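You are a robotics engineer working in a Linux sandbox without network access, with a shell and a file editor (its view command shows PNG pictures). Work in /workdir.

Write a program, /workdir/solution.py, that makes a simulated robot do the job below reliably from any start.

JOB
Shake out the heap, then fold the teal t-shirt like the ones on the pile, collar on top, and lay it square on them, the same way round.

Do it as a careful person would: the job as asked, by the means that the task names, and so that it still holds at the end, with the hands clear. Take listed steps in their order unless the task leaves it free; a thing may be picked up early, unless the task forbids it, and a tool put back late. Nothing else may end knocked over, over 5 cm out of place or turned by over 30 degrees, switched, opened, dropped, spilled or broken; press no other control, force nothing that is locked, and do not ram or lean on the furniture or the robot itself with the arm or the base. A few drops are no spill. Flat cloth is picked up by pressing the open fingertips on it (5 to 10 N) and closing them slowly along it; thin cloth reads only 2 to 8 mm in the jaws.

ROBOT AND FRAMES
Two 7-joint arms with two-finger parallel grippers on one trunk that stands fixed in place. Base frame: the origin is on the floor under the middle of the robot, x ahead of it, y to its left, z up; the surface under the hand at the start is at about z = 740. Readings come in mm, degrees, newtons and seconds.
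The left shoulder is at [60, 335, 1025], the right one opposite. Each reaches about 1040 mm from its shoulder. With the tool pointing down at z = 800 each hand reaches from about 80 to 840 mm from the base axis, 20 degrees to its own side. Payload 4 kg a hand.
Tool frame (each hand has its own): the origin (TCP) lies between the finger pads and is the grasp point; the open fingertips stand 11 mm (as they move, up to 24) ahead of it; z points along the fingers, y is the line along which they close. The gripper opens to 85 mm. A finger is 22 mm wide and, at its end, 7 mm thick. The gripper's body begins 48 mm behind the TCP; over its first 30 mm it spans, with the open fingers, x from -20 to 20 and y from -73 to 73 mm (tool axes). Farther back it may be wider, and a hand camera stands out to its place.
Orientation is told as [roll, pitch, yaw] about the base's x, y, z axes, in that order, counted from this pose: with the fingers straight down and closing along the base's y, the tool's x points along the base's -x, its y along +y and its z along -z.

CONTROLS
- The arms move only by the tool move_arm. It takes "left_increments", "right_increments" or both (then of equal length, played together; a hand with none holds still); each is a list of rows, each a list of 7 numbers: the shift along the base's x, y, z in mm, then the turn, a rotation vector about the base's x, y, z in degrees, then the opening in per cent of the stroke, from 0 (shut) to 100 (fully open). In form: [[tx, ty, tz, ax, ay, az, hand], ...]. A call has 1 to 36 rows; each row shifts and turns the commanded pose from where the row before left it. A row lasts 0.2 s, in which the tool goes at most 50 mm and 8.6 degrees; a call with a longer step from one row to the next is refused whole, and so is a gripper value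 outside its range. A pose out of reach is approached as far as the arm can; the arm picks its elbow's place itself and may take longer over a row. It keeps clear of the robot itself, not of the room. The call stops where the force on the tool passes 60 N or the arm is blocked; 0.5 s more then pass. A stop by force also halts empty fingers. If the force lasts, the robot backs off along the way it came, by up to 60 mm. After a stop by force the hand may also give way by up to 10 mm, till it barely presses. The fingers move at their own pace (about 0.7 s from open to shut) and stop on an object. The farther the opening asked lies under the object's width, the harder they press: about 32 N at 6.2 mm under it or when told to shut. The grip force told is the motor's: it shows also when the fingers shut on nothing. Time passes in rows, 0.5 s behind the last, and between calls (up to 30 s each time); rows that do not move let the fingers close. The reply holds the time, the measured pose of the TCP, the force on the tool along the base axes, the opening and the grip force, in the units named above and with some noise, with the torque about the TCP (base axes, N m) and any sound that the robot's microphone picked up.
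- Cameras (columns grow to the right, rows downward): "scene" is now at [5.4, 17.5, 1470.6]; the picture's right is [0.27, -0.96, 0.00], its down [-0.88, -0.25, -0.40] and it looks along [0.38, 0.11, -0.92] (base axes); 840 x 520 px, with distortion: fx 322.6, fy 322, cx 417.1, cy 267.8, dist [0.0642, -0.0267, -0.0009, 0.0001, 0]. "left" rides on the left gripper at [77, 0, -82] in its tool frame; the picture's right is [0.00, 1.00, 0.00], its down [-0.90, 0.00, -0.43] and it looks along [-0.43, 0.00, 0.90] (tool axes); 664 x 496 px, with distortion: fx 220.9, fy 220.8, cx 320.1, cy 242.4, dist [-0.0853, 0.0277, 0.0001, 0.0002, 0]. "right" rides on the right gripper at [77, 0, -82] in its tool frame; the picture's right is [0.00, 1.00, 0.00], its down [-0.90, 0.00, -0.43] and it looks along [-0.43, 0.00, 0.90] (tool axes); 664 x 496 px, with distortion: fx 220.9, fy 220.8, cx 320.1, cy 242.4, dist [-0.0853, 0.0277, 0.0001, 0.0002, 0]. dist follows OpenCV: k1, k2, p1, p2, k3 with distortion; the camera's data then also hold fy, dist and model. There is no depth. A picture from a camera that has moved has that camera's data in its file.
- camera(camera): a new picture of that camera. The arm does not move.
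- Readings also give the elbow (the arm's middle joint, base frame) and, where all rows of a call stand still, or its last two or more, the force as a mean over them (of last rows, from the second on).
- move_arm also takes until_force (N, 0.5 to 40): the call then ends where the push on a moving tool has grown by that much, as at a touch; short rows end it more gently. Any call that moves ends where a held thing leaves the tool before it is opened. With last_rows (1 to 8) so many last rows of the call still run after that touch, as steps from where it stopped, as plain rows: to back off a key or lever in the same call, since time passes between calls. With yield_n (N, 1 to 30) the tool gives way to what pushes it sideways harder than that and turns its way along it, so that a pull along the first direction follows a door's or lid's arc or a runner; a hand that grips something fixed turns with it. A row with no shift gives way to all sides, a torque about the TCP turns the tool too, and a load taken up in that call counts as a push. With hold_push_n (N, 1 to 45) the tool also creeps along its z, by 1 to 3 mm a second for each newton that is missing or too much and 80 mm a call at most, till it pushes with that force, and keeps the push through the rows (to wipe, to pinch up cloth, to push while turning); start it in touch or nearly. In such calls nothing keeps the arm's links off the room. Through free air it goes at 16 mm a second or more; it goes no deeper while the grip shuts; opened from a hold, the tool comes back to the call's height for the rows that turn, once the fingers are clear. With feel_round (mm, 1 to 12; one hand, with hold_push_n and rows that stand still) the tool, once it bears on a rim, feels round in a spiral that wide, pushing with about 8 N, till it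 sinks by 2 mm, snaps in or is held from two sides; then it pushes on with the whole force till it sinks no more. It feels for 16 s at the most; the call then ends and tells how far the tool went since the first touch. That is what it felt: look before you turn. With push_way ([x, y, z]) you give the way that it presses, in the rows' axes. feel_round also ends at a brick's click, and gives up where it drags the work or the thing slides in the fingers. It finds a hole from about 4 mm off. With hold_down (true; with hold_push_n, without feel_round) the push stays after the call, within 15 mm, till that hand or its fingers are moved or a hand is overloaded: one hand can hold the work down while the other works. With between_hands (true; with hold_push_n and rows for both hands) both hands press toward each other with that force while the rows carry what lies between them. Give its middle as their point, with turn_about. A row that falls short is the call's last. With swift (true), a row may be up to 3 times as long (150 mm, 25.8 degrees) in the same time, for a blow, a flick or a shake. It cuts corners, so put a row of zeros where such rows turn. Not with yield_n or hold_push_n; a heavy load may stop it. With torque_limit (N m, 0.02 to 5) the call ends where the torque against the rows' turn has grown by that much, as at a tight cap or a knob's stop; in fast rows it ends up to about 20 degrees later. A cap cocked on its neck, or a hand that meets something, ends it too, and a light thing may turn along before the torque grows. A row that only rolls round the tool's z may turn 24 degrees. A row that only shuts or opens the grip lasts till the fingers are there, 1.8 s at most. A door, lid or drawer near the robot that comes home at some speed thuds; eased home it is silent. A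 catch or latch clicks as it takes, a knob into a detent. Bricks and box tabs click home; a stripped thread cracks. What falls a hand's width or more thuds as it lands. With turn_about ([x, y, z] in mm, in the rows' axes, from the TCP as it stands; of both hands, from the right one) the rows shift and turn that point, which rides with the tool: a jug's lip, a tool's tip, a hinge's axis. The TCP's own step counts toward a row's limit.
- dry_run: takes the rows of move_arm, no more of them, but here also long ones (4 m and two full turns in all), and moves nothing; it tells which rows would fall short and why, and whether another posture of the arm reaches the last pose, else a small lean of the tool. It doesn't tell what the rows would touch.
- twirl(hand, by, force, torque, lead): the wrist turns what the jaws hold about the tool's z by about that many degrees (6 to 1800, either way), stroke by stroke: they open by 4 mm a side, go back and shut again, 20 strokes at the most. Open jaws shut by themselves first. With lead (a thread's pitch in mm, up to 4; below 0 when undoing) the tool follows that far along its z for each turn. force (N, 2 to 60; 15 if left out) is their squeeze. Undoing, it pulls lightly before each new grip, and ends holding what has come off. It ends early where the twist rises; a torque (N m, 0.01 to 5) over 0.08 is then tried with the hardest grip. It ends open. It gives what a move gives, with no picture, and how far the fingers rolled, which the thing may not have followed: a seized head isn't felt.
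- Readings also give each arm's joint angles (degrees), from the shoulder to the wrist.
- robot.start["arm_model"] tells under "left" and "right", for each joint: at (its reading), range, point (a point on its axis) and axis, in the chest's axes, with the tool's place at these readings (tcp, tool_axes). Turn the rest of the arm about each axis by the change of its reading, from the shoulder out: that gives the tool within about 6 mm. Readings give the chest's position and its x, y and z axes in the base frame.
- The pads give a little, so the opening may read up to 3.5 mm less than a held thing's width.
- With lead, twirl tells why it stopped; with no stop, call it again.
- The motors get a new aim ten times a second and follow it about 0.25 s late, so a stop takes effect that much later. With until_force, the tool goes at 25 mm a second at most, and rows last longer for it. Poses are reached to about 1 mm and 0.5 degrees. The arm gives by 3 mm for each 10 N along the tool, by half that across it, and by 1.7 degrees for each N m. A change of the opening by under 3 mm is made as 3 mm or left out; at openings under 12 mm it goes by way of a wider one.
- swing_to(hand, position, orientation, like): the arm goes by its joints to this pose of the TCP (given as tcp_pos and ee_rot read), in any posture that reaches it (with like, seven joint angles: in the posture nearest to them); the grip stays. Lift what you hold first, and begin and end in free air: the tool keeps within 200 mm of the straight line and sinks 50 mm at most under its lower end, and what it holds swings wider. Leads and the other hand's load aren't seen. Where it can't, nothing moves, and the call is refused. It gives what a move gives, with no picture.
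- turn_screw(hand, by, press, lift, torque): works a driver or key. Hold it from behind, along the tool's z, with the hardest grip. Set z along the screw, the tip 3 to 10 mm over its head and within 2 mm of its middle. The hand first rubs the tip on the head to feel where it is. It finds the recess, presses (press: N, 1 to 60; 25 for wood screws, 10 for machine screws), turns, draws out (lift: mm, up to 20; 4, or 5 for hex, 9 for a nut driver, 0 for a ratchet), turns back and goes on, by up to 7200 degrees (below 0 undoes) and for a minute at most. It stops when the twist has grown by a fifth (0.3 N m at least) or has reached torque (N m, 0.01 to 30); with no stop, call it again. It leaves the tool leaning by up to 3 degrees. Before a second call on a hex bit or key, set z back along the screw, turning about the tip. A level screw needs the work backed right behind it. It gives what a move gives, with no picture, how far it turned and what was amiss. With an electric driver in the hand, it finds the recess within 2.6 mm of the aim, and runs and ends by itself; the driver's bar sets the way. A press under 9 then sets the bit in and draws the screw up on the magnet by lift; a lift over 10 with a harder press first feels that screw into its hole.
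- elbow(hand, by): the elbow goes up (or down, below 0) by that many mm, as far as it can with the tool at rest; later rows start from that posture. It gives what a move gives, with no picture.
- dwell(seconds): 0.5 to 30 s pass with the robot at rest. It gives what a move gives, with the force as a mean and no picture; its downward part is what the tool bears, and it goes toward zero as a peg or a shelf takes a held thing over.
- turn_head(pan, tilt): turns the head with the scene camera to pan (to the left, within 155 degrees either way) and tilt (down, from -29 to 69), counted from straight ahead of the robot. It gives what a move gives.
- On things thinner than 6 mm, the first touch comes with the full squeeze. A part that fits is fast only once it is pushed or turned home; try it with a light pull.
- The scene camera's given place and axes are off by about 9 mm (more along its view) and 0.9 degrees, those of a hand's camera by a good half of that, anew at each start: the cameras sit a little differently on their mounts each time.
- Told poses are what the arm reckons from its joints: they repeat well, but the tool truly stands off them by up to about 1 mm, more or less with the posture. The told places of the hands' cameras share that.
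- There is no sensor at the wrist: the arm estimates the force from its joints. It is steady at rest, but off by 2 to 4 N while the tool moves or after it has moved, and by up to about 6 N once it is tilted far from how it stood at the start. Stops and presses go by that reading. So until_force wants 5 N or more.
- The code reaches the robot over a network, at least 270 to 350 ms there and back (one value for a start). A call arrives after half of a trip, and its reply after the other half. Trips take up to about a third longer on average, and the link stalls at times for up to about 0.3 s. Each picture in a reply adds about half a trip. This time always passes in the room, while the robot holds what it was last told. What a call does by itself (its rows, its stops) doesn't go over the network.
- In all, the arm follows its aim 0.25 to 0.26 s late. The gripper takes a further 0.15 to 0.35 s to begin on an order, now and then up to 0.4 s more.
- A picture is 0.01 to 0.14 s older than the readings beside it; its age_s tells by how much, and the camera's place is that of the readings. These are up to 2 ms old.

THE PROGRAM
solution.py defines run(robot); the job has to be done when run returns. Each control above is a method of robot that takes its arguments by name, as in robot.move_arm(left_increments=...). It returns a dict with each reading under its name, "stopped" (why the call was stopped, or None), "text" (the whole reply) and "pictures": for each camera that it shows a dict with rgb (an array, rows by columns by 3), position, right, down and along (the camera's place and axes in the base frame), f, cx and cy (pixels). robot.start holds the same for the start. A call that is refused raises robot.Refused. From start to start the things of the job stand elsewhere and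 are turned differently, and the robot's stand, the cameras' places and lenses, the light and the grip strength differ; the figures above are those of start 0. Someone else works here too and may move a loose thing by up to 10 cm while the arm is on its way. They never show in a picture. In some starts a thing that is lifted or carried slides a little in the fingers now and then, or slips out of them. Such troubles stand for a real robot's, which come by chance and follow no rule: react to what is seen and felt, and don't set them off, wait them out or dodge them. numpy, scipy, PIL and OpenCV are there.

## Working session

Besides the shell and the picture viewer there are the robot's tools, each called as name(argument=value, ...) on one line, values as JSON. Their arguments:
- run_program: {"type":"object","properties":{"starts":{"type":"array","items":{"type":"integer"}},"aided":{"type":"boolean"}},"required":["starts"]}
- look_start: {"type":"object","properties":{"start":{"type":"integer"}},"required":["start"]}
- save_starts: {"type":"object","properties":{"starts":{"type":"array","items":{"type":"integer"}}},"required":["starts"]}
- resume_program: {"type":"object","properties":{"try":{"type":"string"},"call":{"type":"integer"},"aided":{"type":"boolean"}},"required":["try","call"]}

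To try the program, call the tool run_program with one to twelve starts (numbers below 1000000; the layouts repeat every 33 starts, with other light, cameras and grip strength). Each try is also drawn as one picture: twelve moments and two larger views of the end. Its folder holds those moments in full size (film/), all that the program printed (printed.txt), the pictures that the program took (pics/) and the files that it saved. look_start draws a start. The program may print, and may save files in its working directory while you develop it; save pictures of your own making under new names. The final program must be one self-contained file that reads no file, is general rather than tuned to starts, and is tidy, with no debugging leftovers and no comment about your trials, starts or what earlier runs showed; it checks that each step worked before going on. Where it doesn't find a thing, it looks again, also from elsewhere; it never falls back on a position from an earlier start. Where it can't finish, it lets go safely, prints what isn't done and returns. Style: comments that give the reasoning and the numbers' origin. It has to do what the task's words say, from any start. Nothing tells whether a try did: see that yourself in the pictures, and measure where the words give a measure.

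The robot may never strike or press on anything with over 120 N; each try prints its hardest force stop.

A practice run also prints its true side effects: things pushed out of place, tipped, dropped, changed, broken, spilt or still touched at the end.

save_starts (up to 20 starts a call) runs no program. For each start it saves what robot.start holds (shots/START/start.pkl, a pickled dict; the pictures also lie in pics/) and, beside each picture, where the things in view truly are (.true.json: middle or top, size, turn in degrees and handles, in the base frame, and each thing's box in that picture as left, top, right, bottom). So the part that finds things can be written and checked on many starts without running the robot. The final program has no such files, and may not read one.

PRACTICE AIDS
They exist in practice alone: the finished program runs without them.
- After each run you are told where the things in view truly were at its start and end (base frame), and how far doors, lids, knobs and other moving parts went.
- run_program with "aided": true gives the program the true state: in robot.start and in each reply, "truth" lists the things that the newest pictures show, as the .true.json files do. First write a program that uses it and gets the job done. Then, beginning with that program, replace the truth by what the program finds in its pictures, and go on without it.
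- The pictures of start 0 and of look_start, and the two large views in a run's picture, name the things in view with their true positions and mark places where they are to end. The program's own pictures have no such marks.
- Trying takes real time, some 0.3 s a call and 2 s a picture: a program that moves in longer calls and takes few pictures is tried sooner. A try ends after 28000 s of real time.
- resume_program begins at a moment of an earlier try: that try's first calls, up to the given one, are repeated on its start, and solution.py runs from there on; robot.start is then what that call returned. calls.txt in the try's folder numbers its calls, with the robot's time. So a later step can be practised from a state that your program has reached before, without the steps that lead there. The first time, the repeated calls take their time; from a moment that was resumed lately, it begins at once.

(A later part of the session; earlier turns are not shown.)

run_program(starts=[2048,2049,2050,2051,2052,2053,2054,2055,2056,2057,2058,2059])

```text
start 2048: the program ran to its end; ended at 317 s after 171 calls; force stops 0; side effects: none; picture: runs/063_start2048/film.png
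truly, at the start (base frame, mm): teal t-shirt middle [461.0, 45.0, 742.0], its own corners (two of the hem, then the upper outer ends) [[220.0, 198.0, 742.0], [240.0, -135.0, 742.0], [591.0, -200.0, 743.0], [560.0, 304.0, 743.0]], the middle of its top edge [664.0, 57.0, 742.0], 100% lying open; folded pink t-shirt middle [535.0, -407.0, 771.0], turned -103.0 degrees; folded yellow t-shirt middle [531.0, -417.0, 750.0], turned -105.0 degrees
truly, at the end (base frame, mm): teal t-shirt middle [525.0, -410.0, 794.0], its own corners (two of the hem, then the upper outer ends) [[599.0, -407.0, 789.0], [590.0, -475.0, 789.0], [594.0, -372.0, 796.0], [557.0, -473.0, 807.0]], the middle of its top edge [640.0, -445.0, 783.0], 28% lying open; folded pink t-shirt middle [535.0, -407.0, 771.0], turned -103.0 degrees; folded yellow t-shirt middle [531.0, -417.0, 750.0], turned -105.0 degrees
The shirt lies folded on the pile, within 14 mm of edges and size.

start 2049: the program ran to its end; ended at 332 s after 189 calls; force stops 0; side effects: none; picture: runs/063_start2049/film.png
truly, at the start (base frame, mm): teal t-shirt middle [503.0, -10.0, 742.0], its own corners (two of the hem, then the upper outer ends) [[275.0, 161.0, 742.0], [268.0, -172.0, 742.0], [612.0, -264.0, 743.0], [622.0, 240.0, 743.0]], the middle of its top edge [706.0, -14.0, 742.0], 100% lying open; folded pink t-shirt middle [441.0, -406.0, 771.0], turned -101.0 degrees; folded yellow t-shirt middle [438.0, -418.0, 750.0], turned -104.0 degrees
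truly, at the end (base frame, mm): teal t-shirt middle [440.0, -408.0, 794.0], its own corners (two of the hem, then the upper outer ends) [[520.0, -392.0, 789.0], [505.0, -458.0, 788.0], [511.0, -380.0, 792.0], [499.0, -462.0, 798.0]], the middle of its top edge [557.0, -429.0, 779.0], 29% lying open; folded pink t-shirt middle [441.0, -406.0, 771.0], turned -101.0 degrees; folded yellow t-shirt middle [438.0, -418.0, 750.0], turned -104.0 degrees
The shirt lies folded on the pile, within 17 mm of edges and size.

start 2050: the program ran to its end; ended at 302 s after 171 calls; force stops 0; side effects: none; picture: runs/063_start2050/film.png
truly, at the start (base frame, mm): teal t-shirt middle [450.0, -67.0, 742.0], its own corners (two of the hem, then the upper outer ends) [[214.0, 93.0, 742.0], [224.0, -240.0, 742.0], [572.0, -316.0, 743.0], [557.0, 189.0, 743.0]], the middle of its top edge [653.0, -61.0, 742.0], 100% lying open; folded pink t-shirt middle [474.0, -519.0, 771.0], turned -82.0 degrees; folded yellow t-shirt middle [476.0, -522.0, 750.0], turned -85.0 degrees
truly, at the end (base frame, mm): teal t-shirt middle [468.0, -528.0, 795.0], its own corners (two of the hem, then the upper outer ends) [[543.0, -501.0, 789.0], [552.0, -567.0, 792.0], [536.0, -478.0, 792.0], [514.0, -571.0, 809.0]], the middle of its top edge [581.0, -513.0, 783.0], 27% lying open; potato middle [400.0, 620.0, 1076.0], turned 8.0 degrees; folded pink t-shirt middle [474.0, -519.0, 771.0], turned -82.0 degrees
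The shirt lies folded on the pile, within 12 mm of edges and size.

start 2051: the program ran to its end; ended at 319 s after 170 calls; force stops 0; side effects: none; picture: runs/063_start2051/film.png
truly, at the start (base frame, mm): teal t-shirt middle [476.0, 11.0, 742.0], its own corners (two of the hem, then the upper outer ends) [[225.0, 146.0, 742.0], [268.0, -185.0, 742.0], [623.0, -224.0, 743.0], [557.0, 276.0, 743.0]], the middle of its top edge [677.0, 37.0, 742.0], 100% lying open; folded pink t-shirt middle [418.0, -393.0, 771.0], turned -80.0 degrees; folded yellow t-shirt middle [420.0, -395.0, 750.0], turned -82.0 degrees
truly, at the end (base frame, mm): teal t-shirt middle [410.0, -391.0, 795.0], its own corners (two of the hem, then the upper outer ends) [[482.0, -347.0, 791.0], [498.0, -392.0, 792.0], [455.0, -330.0, 800.0], [457.0, -433.0, 801.0]], the middle of its top edge [521.0, -366.0, 783.0], 27% lying open; folded pink t-shirt middle [418.0, -393.0, 771.0], turned -80.0 degrees; folded yellow t-shirt middle [420.0, -395.0, 750.0], turned -82.0 degrees
The shirt lies folded on the pile, within 13 mm of edges and size.

start 2052: the program ran to its end; ended at 308 s after 172 calls; force stops 0; side effects: none; picture: runs/063_start2052/film.png
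truly, at the start (base frame, mm): teal t-shirt middle [498.0, -27.0, 742.0], its own corners (two of the hem, then the upper outer ends) [[271.0, 145.0, 742.0], [262.0, -188.0, 742.0], [606.0, -282.0, 743.0], [619.0, 222.0, 743.0]], the middle of its top edge [701.0, -33.0, 742.0], 100% lying open; folded pink t-shirt middle [410.0, -454.0, 771.0], turned -100.0 degrees; folded yellow t-shirt middle [407.0, -467.0, 750.0], turned -102.0 degrees
truly, at the end (base frame, mm): teal t-shirt middle [404.0, -458.0, 795.0], its own corners (two of the hem, then the upper outer ends) [[483.0, -444.0, 790.0], [472.0, -503.0, 786.0], [463.0, -409.0, 795.0], [431.0, -512.0, 803.0]], the middle of its top edge [521.0, -484.0, 782.0], 28% lying open; folded pink t-shirt middle [410.0, -454.0, 771.0], turned -100.0 degrees; folded yellow t-shirt middle [407.0, -467.0, 750.0], turned -102.0 degrees
The shirt lies folded on the pile, within 17 mm of edges and size.

start 2053: the program ran to its end; ended at 303 s after 170 calls; force stops 0; side effects: none; picture: runs/063_start2053/film.png
truly, at the start (base frame, mm): teal t-shirt middle [486.0, -26.0, 742.0], its own corners (two of the hem, then the upper outer ends) [[257.0, 143.0, 742.0], [253.0, -190.0, 742.0], [598.0, -280.0, 743.0], [604.0, 225.0, 743.0]], the middle of its top edge [689.0, -29.0, 742.0], 100% lying open; folded pink t-shirt middle [424.0, -418.0, 771.0], turned -101.0 degrees; folded yellow t-shirt middle [420.0, -430.0, 750.0], turned -103.0 degrees
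truly, at the end (base frame, mm): teal t-shirt middle [423.0, -424.0, 794.0], its own corners (two of the hem, then the upper outer ends) [[519.0, -379.0, 785.0], [486.0, -509.0, 788.0], [496.0, -398.0, 793.0], [475.0, -478.0, 797.0]], the middle of its top edge [536.0, -449.0, 782.0], 29% lying open; folded pink t-shirt middle [424.0, -418.0, 771.0], turned -101.0 degrees; folded yellow t-shirt middle [420.0, -430.0, 750.0], turned -103.0 degrees
The shirt lies folded on the pile, within 22 mm of edges and size.

start 2054: the program ran to its end; ended at 303 s after 173 calls; force stops 0; side effects: none; picture: runs/063_start2054/film.png
truly, at the start (base frame, mm): teal t-shirt middle [462.0, 22.0, 742.0], its own corners (two of the hem, then the upper outer ends) [[241.0, 202.0, 742.0], [221.0, -131.0, 742.0], [562.0, -237.0, 743.0], [592.0, 267.0, 743.0]], the middle of its top edge [665.0, 9.0, 742.0], 100% lying open; folded pink t-shirt middle [479.0, -423.0, 771.0], turned -90.0 degrees; folded yellow t-shirt middle [478.0, -433.0, 750.0], turned -93.0 degrees
truly, at the end (base frame, mm): teal t-shirt middle [471.0, -426.0, 795.0], its own corners (two of the hem, then the upper outer ends) [[549.0, -400.0, 790.0], [556.0, -467.0, 785.0], [524.0, -369.0, 796.0], [519.0, -473.0, 808.0]], the middle of its top edge [588.0, -426.0, 783.0], 28% lying open; folded pink t-shirt middle [479.0, -423.0, 771.0], turned -90.0 degrees; folded yellow t-shirt middle [478.0, -433.0, 750.0], turned -93.0 degrees
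The shirt lies folded on the pile, within 13 mm of edges and size.

start 2055: the program ran to its end; ended at 300 s after 171 calls; force stops 0; side effects: none; picture: runs/063_start2055/film.png
truly, at the start (base frame, mm): teal t-shirt middle [487.0, 18.0, 742.0], its own corners (two of the hem, then the upper outer ends) [[227.0, 134.0, 742.0], [294.0, -192.0, 742.0], [650.0, -206.0, 743.0], [548.0, 288.0, 743.0]], the middle of its top edge [686.0, 59.0, 742.0], 100% lying open; folded pink t-shirt middle [417.0, -378.0, 771.0], turned -75.0 degrees; folded yellow t-shirt middle [419.0, -381.0, 750.0], turned -77.0 degrees
truly, at the end (base frame, mm): teal t-shirt middle [412.0, -378.0, 794.0], its own corners (two of the hem, then the upper outer ends) [[478.0, -323.0, 785.0], [488.0, -380.0, 786.0], [449.0, -306.0, 794.0], [477.0, -411.0, 808.0]], the middle of its top edge [528.0, -340.0, 778.0], 28% lying open; folded pink t-shirt middle [417.0, -378.0, 771.0], turned -75.0 degrees; folded yellow t-shirt middle [419.0, -381.0, 750.0], turned -77.0 degrees
The shirt lies folded on the pile, within 18 mm of edges and size.

start 2056: the program ran to its end; ended at 321 s after 188 calls; force stops 0; side effects: none; picture: runs/063_start2056/film.png
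truly, at the start (base frame, mm): teal t-shirt middle [497.0, 0.0, 742.0], its own corners (two of the hem, then the upper outer ends) [[238.0, 119.0, 742.0], [302.0, -208.0, 742.0], [658.0, -225.0, 743.0], [561.0, 270.0, 743.0]], the middle of its top edge [696.0, 39.0, 742.0], 100% lying open; folded pink t-shirt middle [428.0, -423.0, 771.0], turned -84.0 degrees; folded yellow t-shirt middle [430.0, -428.0, 750.0], turned -87.0 degrees
truly, at the end (base frame, mm): teal t-shirt middle [420.0, -422.0, 796.0], its own corners (two of the hem, then the upper outer ends) [[498.0, -397.0, 789.0], [504.0, -448.0, 786.0], [461.0, -351.0, 794.0], [464.0, -453.0, 802.0]], the middle of its top edge [537.0, -408.0, 783.0], 26% lying open; folded pink t-shirt middle [428.0, -423.0, 771.0], turned -84.0 degrees; folded yellow t-shirt middle [430.0, -428.0, 750.0], turned -87.0 degrees
The shirt lies folded on the pile, within 11 mm of edges and size.

start 2057: the program ran to its end; ended at 312 s after 170 calls; force stops 0; side effects: none; picture: runs/063_start2057/film.png
truly, at the start (base frame, mm): teal t-shirt middle [492.0, -19.0, 742.0], its own corners (two of the hem, then the upper outer ends) [[281.0, 173.0, 742.0], [243.0, -158.0, 742.0], [577.0, -282.0, 743.0], [635.0, 219.0, 743.0]], the middle of its top edge [694.0, -42.0, 742.0], 100% lying open; folded pink t-shirt middle [565.0, -429.0, 771.0], turned -89.0 degrees; folded yellow t-shirt middle [564.0, -438.0, 750.0], turned -92.0 degrees
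truly, at the end (base frame, mm): teal t-shirt middle [558.0, -430.0, 794.0], its own corners (two of the hem, then the upper outer ends) [[639.0, -409.0, 789.0], [638.0, -452.0, 788.0], [606.0, -357.0, 797.0], [603.0, -476.0, 803.0]], the middle of its top edge [677.0, -423.0, 783.0], 26% lying open; folded pink t-shirt middle [565.0, -429.0, 771.0], turned -89.0 degrees; folded yellow t-shirt middle [564.0, -438.0, 750.0], turned -92.0 degrees
The shirt lies folded on the pile, within 15 mm of edges and size.

start 2058: the program ran to its end; ended at 312 s after 174 calls; force stops 0; side effects: none; picture: runs/063_start2058/film.png
truly, at the start (base frame, mm): teal t-shirt middle [494.0, -1.0, 742.0], its own corners (two of the hem, then the upper outer ends) [[294.0, 202.0, 742.0], [238.0, -126.0, 742.0], [565.0, -269.0, 743.0], [650.0, 228.0, 743.0]], the middle of its top edge [694.0, -35.0, 742.0], 100% lying open; folded pink t-shirt middle [463.0, -443.0, 771.0], turned -88.0 degrees; folded yellow t-shirt middle [462.0, -451.0, 750.0], turned -91.0 degrees
truly, at the end (base frame, mm): teal t-shirt middle [449.0, -447.0, 795.0], its own corners (two of the hem, then the upper outer ends) [[531.0, -419.0, 792.0], [542.0, -484.0, 786.0], [497.0, -384.0, 800.0], [491.0, -499.0, 803.0]], the middle of its top edge [565.0, -448.0, 783.0], 27% lying open; folded pink t-shirt middle [463.0, -443.0, 771.0], turned -88.0 degrees; folded yellow t-shirt middle [462.0, -451.0, 750.0], turned -91.0 degrees
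The shirt lies folded on the pile, within 13 mm of edges and size.

start 2059: the program ran to its end; ended at 322 s after 186 calls; force stops 0; side effects: none; picture: runs/063_start2059/film.png
truly, at the start (base frame, mm): teal t-shirt middle [485.0, 73.0, 742.0], its own corners (two of the hem, then the upper outer ends) [[249.0, 232.0, 742.0], [259.0, -100.0, 742.0], [608.0, -176.0, 743.0], [592.0, 329.0, 743.0]], the middle of its top edge [688.0, 79.0, 742.0], 100% lying open; folded pink t-shirt middle [451.0, -366.0, 771.0], turned -87.0 degrees; folded yellow t-shirt middle [451.0, -373.0, 750.0], turned -90.0 degrees
truly, at the end (base frame, mm): teal t-shirt middle [445.0, -371.0, 795.0], its own corners (two of the hem, then the upper outer ends) [[512.0, -358.0, 788.0], [516.0, -390.0, 787.0], [504.0, -307.0, 792.0], [497.0, -404.0, 797.0]], the middle of its top edge [564.0, -378.0, 782.0], 27% lying open; folded pink t-shirt middle [451.0, -366.0, 771.0], turned -87.0 degrees; folded yellow t-shirt middle [451.0, -373.0, 750.0], turned -90.0 degrees
The shirt lies folded on the pile, within 13 mm of edges and size.
```

```bash
cd /workdir/dev; python3 fb.py 063
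```

```text
063_start2048    u -119..120 v -105..85 rect 238x190 turn 0.1 fill 0.90
063_start2049    u -109..119 v -93..93 rect 229x185 turn 1.2 fill 0.88
063_start2050    u -112..112 v -101..84 rect 223x185 turn 1.0 fill 0.89
063_start2051    u -119..117 v -88..99 rect 232x189 turn 2.5 fill 0.89
063_start2052    u -112..121 v -99..83 rect 230x179 turn -2.0 fill 0.92
063_start2053    u -109..123 v -107..93 rect 231x200 turn -0.6 fill 0.86
063_start2054    u -114..115 v -96..88 rect 229x183 turn -0.6 fill 0.91
063_start2055    u -113..121 v -87..94 rect 231x181 turn 1.9 fill 0.91
063_start2056    u -114..115 v -86..88 rect 229x173 turn 1.3 fill 0.92
063_start2057    u -115..119 v -87..91 rect 229x176 turn 3.2 fill 0.90
063_start2058    u -122..112 v -99..87 rect 233x185 turn -2.2 fill 0.89
063_start2059    u -113..114 v -98..83 rect 224x178 turn -3.5 fill 0.94
```

View /workdir/dev/s.jpg

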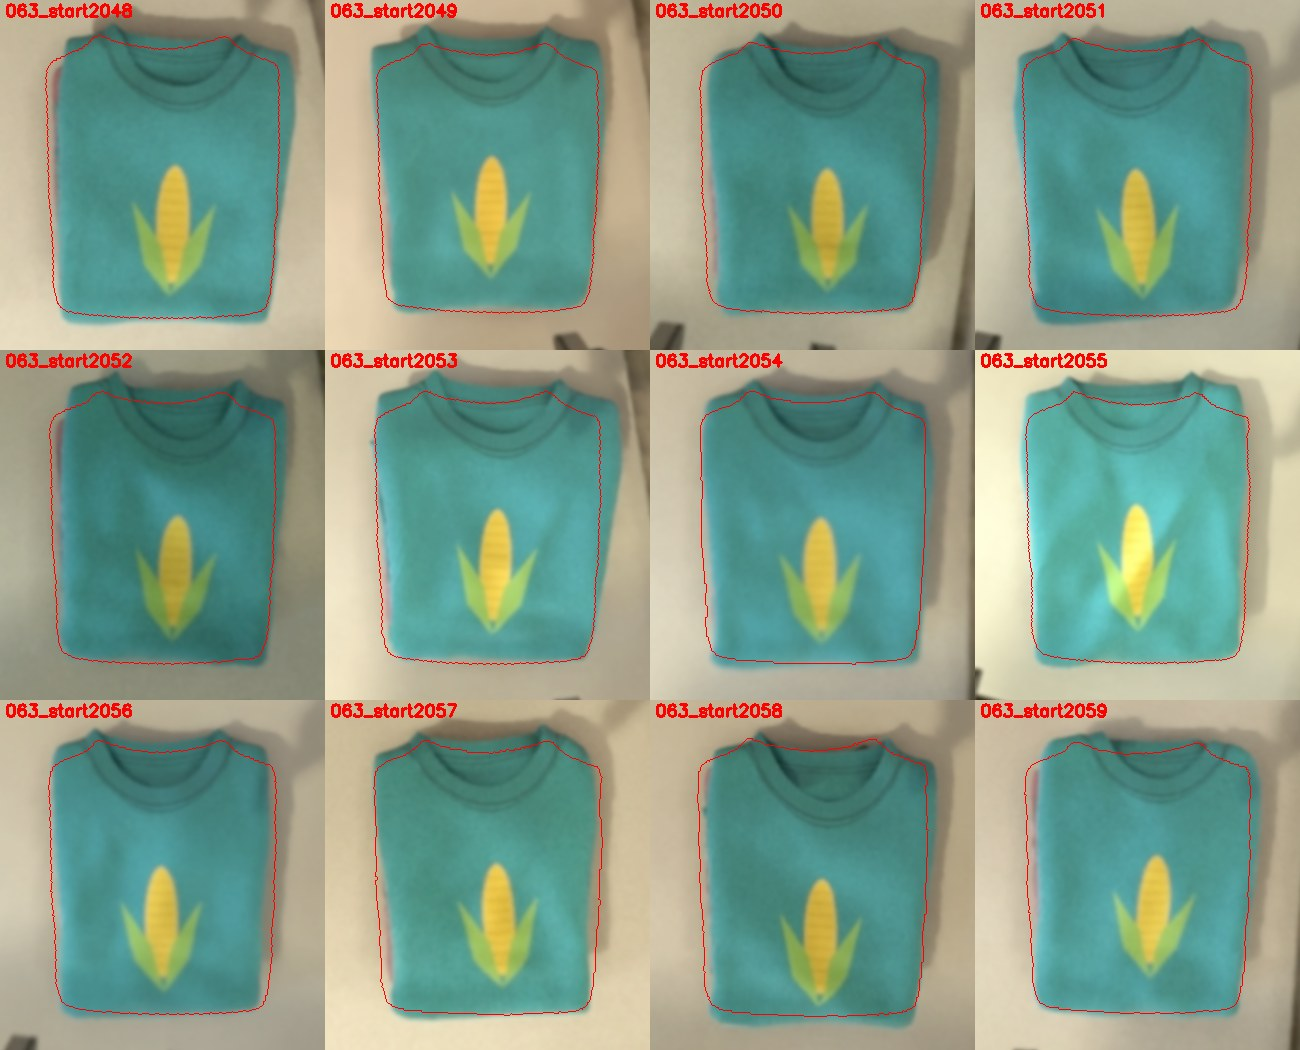

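```bash
cd /workdir && cmp solution.py dev/old/v063/solution.final && echo same && wc -l solution.py && python3 -m pyflakes solution.py; grep -n -i -E "open\(|pickle|truth|imwrite|np\.load|np\.save|debug|start [0-9]|run [0-9]|trial" solution.py; ls; ls dev | head -80
```

```text
same
1236 solution.py
dev
pics
runs
shots
solution.py
start0
build.py
col.py
cp.py
crop.py
ct.py
e.jpg
e1.py
e10.py
e2.py
e3.py
e4.py
e5.py
e6.py
e7.py
e8.py
e9.py
ed.py
end.py
end1.py
ext.py
fb.py
fin.py
gaps.sh
gv.py
h1.py
h2.py
h3.py
hang.py
heap0.py
hem.py
hg.py
hp.py
hv.py
k1.py
kin.py
last.py
lib0.py
m0.jpg
m1.jpg
m2.jpg
mk_r1.py
mont.py
o.png
off.py
old
ov.py
p47.py
p48.py
p49.py
pk.py
pk2.py
pk3.py
pv.py
r1.py
raw.py
s.jpg
seq.py
sheet.py
sq.py
src
states.pkl
t.jpg
t1.py
t10.py
t11.py
t2.py
t3.py
t4.py
t5.py
t6.py
t7.py
t8.py
t9.py
tab.py
te.py
tp.py
vis.py
wrap.py
x1.py
x2.py
python3.13: No module named pyflakes
```

```bash
cd /workdir && sed -n 1,420p solution.py
```

```text
"""Shake out the teal t-shirt, fold it like those on the pile and lay it on them.

A shirt that is drawn down onto the table from the hanging state lands on the
side that faces the way of the hands.  The job uses that twice:
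  1. Lift by the shoulders, shake, and draw the shirt down toward the robot:
     it lies smooth and face down, its collar near.  A heap that hides the
     shoulders is first hung from its ends until they show.
  2. Fold both sides in to the pile's width, then the hem up to the shoulders.
  3. Lift the packet by its fold and draw it onto the pile, toward the robot
     again: it lies face up, its collar far, like the others.
Lengths are in mm, angles in degrees, forces in newtons, all in the base frame.
"""
from collections import namedtuple
from contextlib import suppress

import cv2
import numpy as np
from scipy import ndimage
from scipy.optimize import least_squares
from scipy.spatial import cKDTree
from scipy.spatial.distance import cdist
from scipy.spatial.transform import Rotation

HANDS = ('left', 'right')
OTHER = {'left': 'right', 'right': 'left'}
SIDE = {'left': 1, 'right': -1}     # the sign of y on each hand's own side
TABLE = 740.0                       # height of the table, as the robot is described
CLOTH = TABLE + 2                   # the outline of a shirt that lies flat on it


def mirrored(half):
    """A whole outline from its half on the side of positive v."""
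    return np.array(half + [(u, -v) for u, v in reversed(half) if v], float)


# Outlines as (u, v): u runs toward the collar, v across.  Both were measured in
# top views: the open shirt from its hem, a shirt of the pile from its middle.
HEM_CORNER, SLEEVE_TIP, SHOULDER, NECK = (0, 166), (339, 260), (384, 190), (435, 0)
OPEN_SHIRT = mirrored([HEM_CORNER, (263, 167), (250, 204), SLEEVE_TIP, SHOULDER, (397, 168),
                       (437, 72), (450, 54), (439, 31), NECK])
FOLDED_SHIRT = mirrored([(-112, 0), (-109, 70), (-100, 84), (-15, 91), (85, 91), (99, 63),
                         (109, 51), (102, 28), (98, 0)])
SLOPE = 28      # of the shoulders in that outline
OPEN = 45       # a shirt whose outline strays less than this has pleats, but no part tucked away


class Failed(Exception):
    """A step did not work; the message tells what was seen or felt."""


class Blocked(Exception):
    """A move was stopped by force.  The job is begun again only once after that, so that the
    arm does not keep pushing against whatever it may have met."""


def unit(angle):
    return np.array([np.cos(np.radians(angle)), np.sin(np.radians(angle))])


def heading(vector):
    return np.degrees(np.arctan2(vector[1], vector[0]))


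def nearest_turn(angle, to, period=360):
    return to + (angle - to + period / 2) % period - period / 2


class Frame(namedtuple('Frame', 'origin angle')):
    """Axes (u, v) in the plane of the table; u points along the angle."""

    @property
    def axes(self):
        return np.array([unit(self.angle), unit(self.angle + 90)])

    def to_base(self, uv):
        return self.origin + np.asarray(uv, float) @ self.axes

    def to_own(self, xy):
        return (np.asarray(xy, float) - self.origin) @ self.axes.T


# ------------------------------------------------------------------ seeing

# Pictures are resampled to top views with 1 mm cells, rows along y and columns
# along x, over all that the hands can reach on the table.
CORNER, CELLS = np.array([120, -780]), (1400, 800)

Camera = namedtuple('Camera', 'position axes')      # axes: right, down, along
View = namedtuple('View', 'teal pink bare light')   # three masks and the log brightness


def cells(points):
    """Row and column of each point in a top view."""
    index = np.round(np.asarray(points) - CORNER).astype(int)
    return np.clip(index[..., 1], 0, CELLS[0] - 1), np.clip(index[..., 0], 0, CELLS[1] - 1)


def points_of(mask):
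    return np.argwhere(mask)[:, ::-1] + CORNER


def middle_of(mask):
    if not mask.any():
        raise Failed('what was looked for is not in the picture')
    return points_of(mask).mean(axis=0)


def breadth(values):
    """The range of evenly spread values, unmoved by a few strays."""
    return np.ptp(np.percentile(values, [2, 98])) / 0.96


def painted(polygon):
    mask = np.zeros(CELLS, np.uint8)
    return cv2.fillPoly(mask, [np.round(polygon - CORNER).astype(np.int32)], 1) > 0


def clearance(mask):
    """For each cell its distance from the nearest cell outside the mask."""
    return cv2.distanceTransform(mask.astype(np.uint8), cv2.DIST_L2, cv2.DIST_MASK_PRECISE)


def grown(mask, by):
    return clearance(~mask) <= by


def outline(mask):
    """The points round the largest patch of a mask, in order."""
    contours, _ = cv2.findContours(mask.astype(np.uint8), cv2.RETR_EXTERNAL,
                                   cv2.CHAIN_APPROX_NONE)
    if not contours:
        return np.zeros((0, 2))
    return max(contours, key=cv2.contourArea)[:, 0] + CORNER.astype(float)


def solid(mask):
    """The largest patch with its holes (a print, a highlight) filled."""
    edge = outline(mask)
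    return painted(edge) if len(edge) else mask


def dense(polygon):
    """Points along the sides of a polygon, 1 mm apart."""
    return np.concatenate([np.linspace(a, b, int(np.linalg.norm(b - a)) + 1, endpoint=False)
                           for a, b in zip(polygon, np.roll(polygon, -1, axis=0))])


def fit_outline(mask, shape, angles):
    """Lays a known shape on a patch, trying each of the angles as a beginning.

    Returns its frame and the misfit: how far either outline strays from the
    other, leaving out the worst 2 % (tips of corners, specks).
    """
    edge, model = outline(mask), dense(shape)
    tree, middle = cKDTree(model), middle_of(mask)
    moments = cv2.moments(shape.astype(np.float32))
    own_middle = np.array([moments['m10'], moments['m01']]) / moments['m00']

    def distances(pose):
        return tree.query(Frame(pose[:2], pose[2]).to_own(edge[::4]))[0]

    guesses = [np.array([*(middle - Frame(0, a).to_base(own_middle)), a]) for a in angles]
    guesses.sort(key=lambda pose: distances(pose).mean())
    best = min((least_squares(distances, guess, loss='soft_l1', f_scale=3, max_nfev=30,
                              x_scale=[1, 1, 0.3]) for guess in guesses[:4]),
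               key=lambda result: result.cost)
    frame = Frame(best.x[:2], nearest_turn(best.x[2], 0))
    missing = cKDTree(edge).query(frame.to_base(model[::4]))[0]
    return frame, max(np.percentile(distances(best.x), 98), np.percentile(missing, 98))


def fit_part(mask, first, last):
    """Slides the open shirt's outline from point first to point last along a patch's outline.

    Returns the shirt's frame where that stretch fits best, and its root mean square distance.
    """
    def evenly(polygon):
        """As complex numbers, anticlockwise."""
        turning = cv2.contourArea(np.float32(polygon), oriented=True)
        return (dense(polygon if turning > 0 else polygon[::-1]) @ [1, 1j])[::4]

    edge = evenly(cv2.approxPolyDP(np.float32(outline(mask)), 2, True)[:, 0])
    model = evenly(OPEN_SHIRT)
    model = np.roll(model, -np.abs(model - complex(*first)).argmin())
    model = model[:np.abs(model - complex(*last)).argmin() + 1]
    stretches = edge.take(np.add.outer(np.arange(len(edge)), np.arange(len(model))), mode='wrap')
    turns = np.exp(1j * np.angle(stretches @ (model - model.mean()).conj()))
    origins = stretches - np.outer(turns, model)
    best = origins.std(axis=1).argmin()
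    origin = origins[best].mean()
    frame = Frame(np.array([origin.real, origin.imag]), np.angle(turns[best], deg=True))
    return frame, origins[best].std()


def told_camera(picture):
    return Camera(np.array(picture['position'], float),
                  np.array([picture[key] for key in ('right', 'down', 'along')], float))


def remounted(camera, error):
    """The camera shifted and turned in its own axes by the six numbers of error."""
    turn = Rotation.from_rotvec(error[3:], degrees=True).as_matrix()
    return Camera(camera.position + error[:3] @ camera.axes, turn.T @ camera.axes)


def same_pixel(points, first, second):
    """What the second camera sees on flat cloth where the first sees these points."""
    sights = np.c_[points, np.full(len(points), CLOTH)] - first.position
    rays = sights @ first.axes.T @ second.axes
    return second.position[:2] + rays[:, :2] * ((CLOTH - second.position[2]) / rays[:, 2:])


class Eyes:
    """Turns pictures into top views of what is teal, pink and bare table."""

    def __init__(self, robot):
        self.robot = robot
        self.error = {name: np.zeros(6) for name in HANDS + ('scene',)}
        self.tint = {}
        # Until it is calibrated, the scene camera's stated errors may put things so far off.
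        self.doubt = 35

    def take(self, name):
        return dict(self.robot.camera(camera=name)['pictures'][name], name=name)

    def camera(self, picture):
        return remounted(told_camera(picture), self.error[picture['name']])

    def top_view(self, picture, height):
        """The picture as it falls on the level plane at this height; black where unseen."""
        camera = self.camera(picture)
        y, x = np.ogrid[:CELLS[0], :CELLS[1]]
        offset = np.array([*CORNER, height]) - camera.position
        right, down, along = [np.float32(axis[0] * x) + np.float32(axis[1] * y + axis @ offset)
                              for axis in camera.axes]
        along = np.maximum(along, 1)
        a, b = right / along, down / along
        r2 = np.minimum(a * a + b * b, 4)       # the lens model holds only within the picture
        k1, k2, p1, p2, k3 = map(float, picture['dist'])
        gain = 1 + r2 * (k1 + r2 * (k2 + r2 * k3))
        column = picture['f'] * (a * gain + 2 * p1 * a * b + p2 * (r2 + 2 * a * a)) + picture['cx']
        row = picture['fy'] * (b * gain + p1 * (r2 + 2 * b * b) + 2 * p2 * a * b) + picture['cy']
        column[r2 >= 4] = -9
        top = cv2.remap(np.asarray(picture['rgb']), np.float32(column), np.float32(row),
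                        cv2.INTER_LINEAR)
        return cv2.GaussianBlur(np.float32(top), (0, 0), 1.2)

    def view(self, picture, height=CLOTH):
        """Colours are told by log(R/G) and log(B/G) less those of the table, which
        neither shadows nor a colour cast change: teal has (-0.93, 0.13), pink
        (0.37, 0.17), the wood round the table about (0.5, -0.6).
        """
        rgb = self.top_view(picture, height)
        light = np.log(rgb.mean(axis=2) + 8)
        red, blue = [np.log((rgb[..., k] + 4) / (rgb[..., 1] + 4)) for k in (0, 2)]
        # The table is the brightest thing within the middle of the hands' reach.
        usable = painted(np.array([(260, -480), (760, -480), (760, 300), (260, 300)]))
        usable &= rgb.min(axis=2) > 8
        if not usable.any():
            raise Failed('the table is not in the picture')
        usable &= light >= np.percentile(light[usable], 50)
        if picture['name'] not in self.tint:
            table = usable & (red > -0.3)
            self.tint[picture['name']] = np.median(red[table]), np.median(blue[table])
        red, blue = red - self.tint[picture['name']][0], blue - self.tint[picture['name']][1]
        level = np.median(light[usable])
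        lit = light > level - 1.7               # darker still, colour is mostly grain
        # A pixel half teal and half table reads -0.33.  Pink whose red is clipped
        # by overexposure still reads more than 0.08.
        teal = lit & (red < -0.33) & (blue > -0.25)
        pink = lit & (blue > -0.05) & (red > np.where(rgb[..., 0] > 250, 0.08, 0.17))
        bare = (light > level - 1.0) & (np.abs(red) < 0.2) & (blue > -0.35) & ~pink
        speck = np.ones((4, 4), np.uint8)
        teal, pink = [ndimage.binary_opening(mask, speck) for mask in (teal, pink)]
        return View(teal, pink, bare, light)

    def calibrate(self, scene, others):
        """Finds how each camera sits on its mount, from the shirt's outline in all pictures.

        A hand's camera is seen from several turns of the hand, so its own error
        cannot hide.  Returns whether the outlines could be brought to agree.
        """
        teal = solid(self.view(scene).teal)
        depth = cv2.GaussianBlur(clearance(teal) - clearance(~teal), (0, 0), 1) - 0.5
        edges = []
        for picture in others:
            view = self.view(picture)
            edge = outline(view.teal)[::5]
            # Where no table adjoins, the edge is that of a finger or of the picture.
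            edges.append(edge[grown(view.bare, 5)[cells(edge)]])
        # The stated size of the mounts' errors: three shifts, then three turns.
        spread = {name: np.repeat([9, 0.9] if name == 'scene' else [5, 0.5], 3)
                  for name in self.error}

        def errors(scaled):
            return {name: part * spread[name] for name, part in zip(spread, scaled.reshape(-1, 6))}

        def misses(scaled):
            error, told_scene, found = errors(scaled), told_camera(scene), []
            for picture, edge in zip(others, edges):
                told = told_camera(picture)
                true = same_pixel(edge, told, remounted(told, error[picture['name']]))
                seen = same_pixel(true, remounted(told_scene, error['scene']), told_scene)
                found.append(ndimage.map_coordinates(depth, (seen - CORNER).T[::-1],
                                                     order=1, mode='nearest', output=float))
            return np.concatenate(found)

        scaled = np.zeros(18)
        for tolerance in (8, 1.5):              # first pull the outlines together, then refine
            scaled = least_squares(lambda s: np.r_[misses(s), 2 * s], scaled, loss='soft_l1',
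                                   f_scale=tolerance, max_nfev=40).x
        # They agree within a millimetre unless the shirt was moved between the pictures.
        if np.median(np.abs(misses(scaled))) < 2.5:
            self.error, self.doubt = errors(scaled), 0
        return not self.doubt


# ------------------------------------------------------------------ moving

TIPS = 22           # the nearly shut fingertips stand this far ahead of the TCP
STROKE = 85.0       # the gripper's full opening
AJAR = 36           # the opening between grips
# Joint angles of a parked arm, by the arm's model: with the elbow on top, and swung out by 40.
ELBOW_UP, ELBOW_OUT = [18, 21, 0, 77, 0, 82, -17], [-19, 35, -66, 76, 31, 89, -44]

# tips: the point between the fingertips.  yaw: the turn about the vertical, counted
# on past a full turn the way the last joint can go: up to 300 on the left, -300 on
# the right.  lean: a level vector toward which the fingers are tipped.  gap: the opening.
Pose = namedtuple('Pose', 'tips yaw lean gap')


def pose(xy, z, yaw, lean=(0, 0), gap=0):
    return Pose(np.array([xy[0], xy[1], z], float), yaw, np.array(lean, float), gap)


def shifted(start, by, **changes):
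    return start._replace(tips=start.tips + by, **changes)


def between(first, second, part):
    """The pose after this part of the way; the fingers have the second opening at once."""
    return Pose(*[a + (b - a) * part for a, b in zip(first[:3], second[:3])], second.gap)


def turn_of(yaw, lean):
    return (Rotation.from_rotvec([lean[1], -lean[0], 0], degrees=True)
            * Rotation.from_euler('z', yaw, degrees=True))


def behind_tips(target, by):
    return target.tips + turn_of(0, target.lean).apply([0, 0, by])


def crosses(hand, target):
    """Whether the pose lies so far on the other side that the arm passes under the other."""
    return SIDE[hand] * target.tips[1] < -100


def row_between(first, second):
    turn = turn_of(second.yaw, second.lean) * turn_of(first.yaw, first.lean).inv()
    return [*(behind_tips(second, TIPS) - behind_tips(first, TIPS)),
            *turn.as_rotvec(degrees=True), 100 * second.gap / STROKE]


class Arms:
    """Moves both hands through poses and checks that they arrive."""

    def __init__(self, robot):
        self.robot, self.last = robot, robot.start
        self.gap = {hand: robot.start[hand + '_finger_gap'] for hand in HANDS}
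        chest, axes = np.array(robot.start['chest position']), np.array(robot.start['chest axes'])
        model = {hand: robot.start['arm_model'][hand] for hand in HANDS}
        self.shoulder = {hand: chest + model[hand]['point'][1] @ axes for hand in HANDS}
        _, shoulder, _, elbow, _, wrist, _ = np.array(model['left']['point'])
        self.hand_length = np.linalg.norm(wrist - model['left']['tcp']) + TIPS
        # From shoulder to wrist with the elbow bent by 138 and by 30 degrees.  Nearer to its
        # limit of 145 the arm swings the elbow out, against the wall.
        upper, fore = np.linalg.norm(elbow - shoulder), np.linalg.norm(wrist - elbow)
        self.nearest, self.farthest = [np.linalg.norm(upper * unit(0) + fore * unit(bend))
                                       for bend in (138, 30)]

    def pose(self, hand):
        """Where the hand is by the last reading, with the opening last asked of it."""
        turn = Rotation.from_euler('xyz', self.last[hand + '_ee_rot'], degrees=True)
        fingers = turn.apply([0, 0, -1])
        lean = unit(heading(fingers)) * np.degrees(np.arccos(np.clip(-fingers[2], -1, 1)))
        yaw = (turn_of(0, lean).inv() * turn).as_rotvec(degrees=True)[2]
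        # The last joint reads 0 with the camera on the far side, at a yaw of half a turn.
        yaw = nearest_turn(yaw, SIDE[hand] * (180 - self.last[hand + '_joint angles'][6]))
        return Pose(self.last[hand + '_tcp_pos'] + TIPS * fingers, yaw, lean, self.gap[hand])

    def holds(self, hand):
        """Shut fingers read 0 when empty and 2 mm or more on cloth."""
        return self.gap[hand] == 0 and self.last[hand + '_finger_gap'] > 0.8

    def within_reach(self, hand, target):
        """The pose, with the fingers tipped from or to the shoulder as far as the reach needs."""
        away = unit(heading(target.tips - self.shoulder[hand]))
        for extra in sorted(range(-30, 60), key=abs):
            leaning = target._replace(lean=target.lean + extra * away)
            wrist = behind_tips(leaning, self.hand_length)
            if self.nearest <= np.linalg.norm(wrist - self.shoulder[hand]) <= self.farthest:
                return leaning
        raise Failed(f'{np.round(target.tips)} is out of the {hand} hand\'s reach')

    def play(self, rows, **options):
        increments = {hand + '_increments': np.array(rows[hand], float).tolist() for hand in rows}
        self.last = self.robot.move_arm(**increments, **options)
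        self.gap.update({hand: rows[hand][-1][6] * STROKE / 100 for hand in rows})
        if 'left the tool' in str(self.last['stopped']):
            # Cloth that slides out from under open fingers also stops a move, and does no harm.
            if not all(self.gap[hand] for hand in rows):
                raise Failed('the cloth has slipped out of the fingers')
        elif self.last['stopped']:
            raise Blocked(f'a move was stopped: {self.last["stopped"]}')

    def move(self, *steps, pace=45):
        """Goes through the steps, each a dict of poses by hand, at most pace mm a row."""
        paths = {hand: [self.pose(hand)] for hand in steps[0]}
        for step in steps:
```

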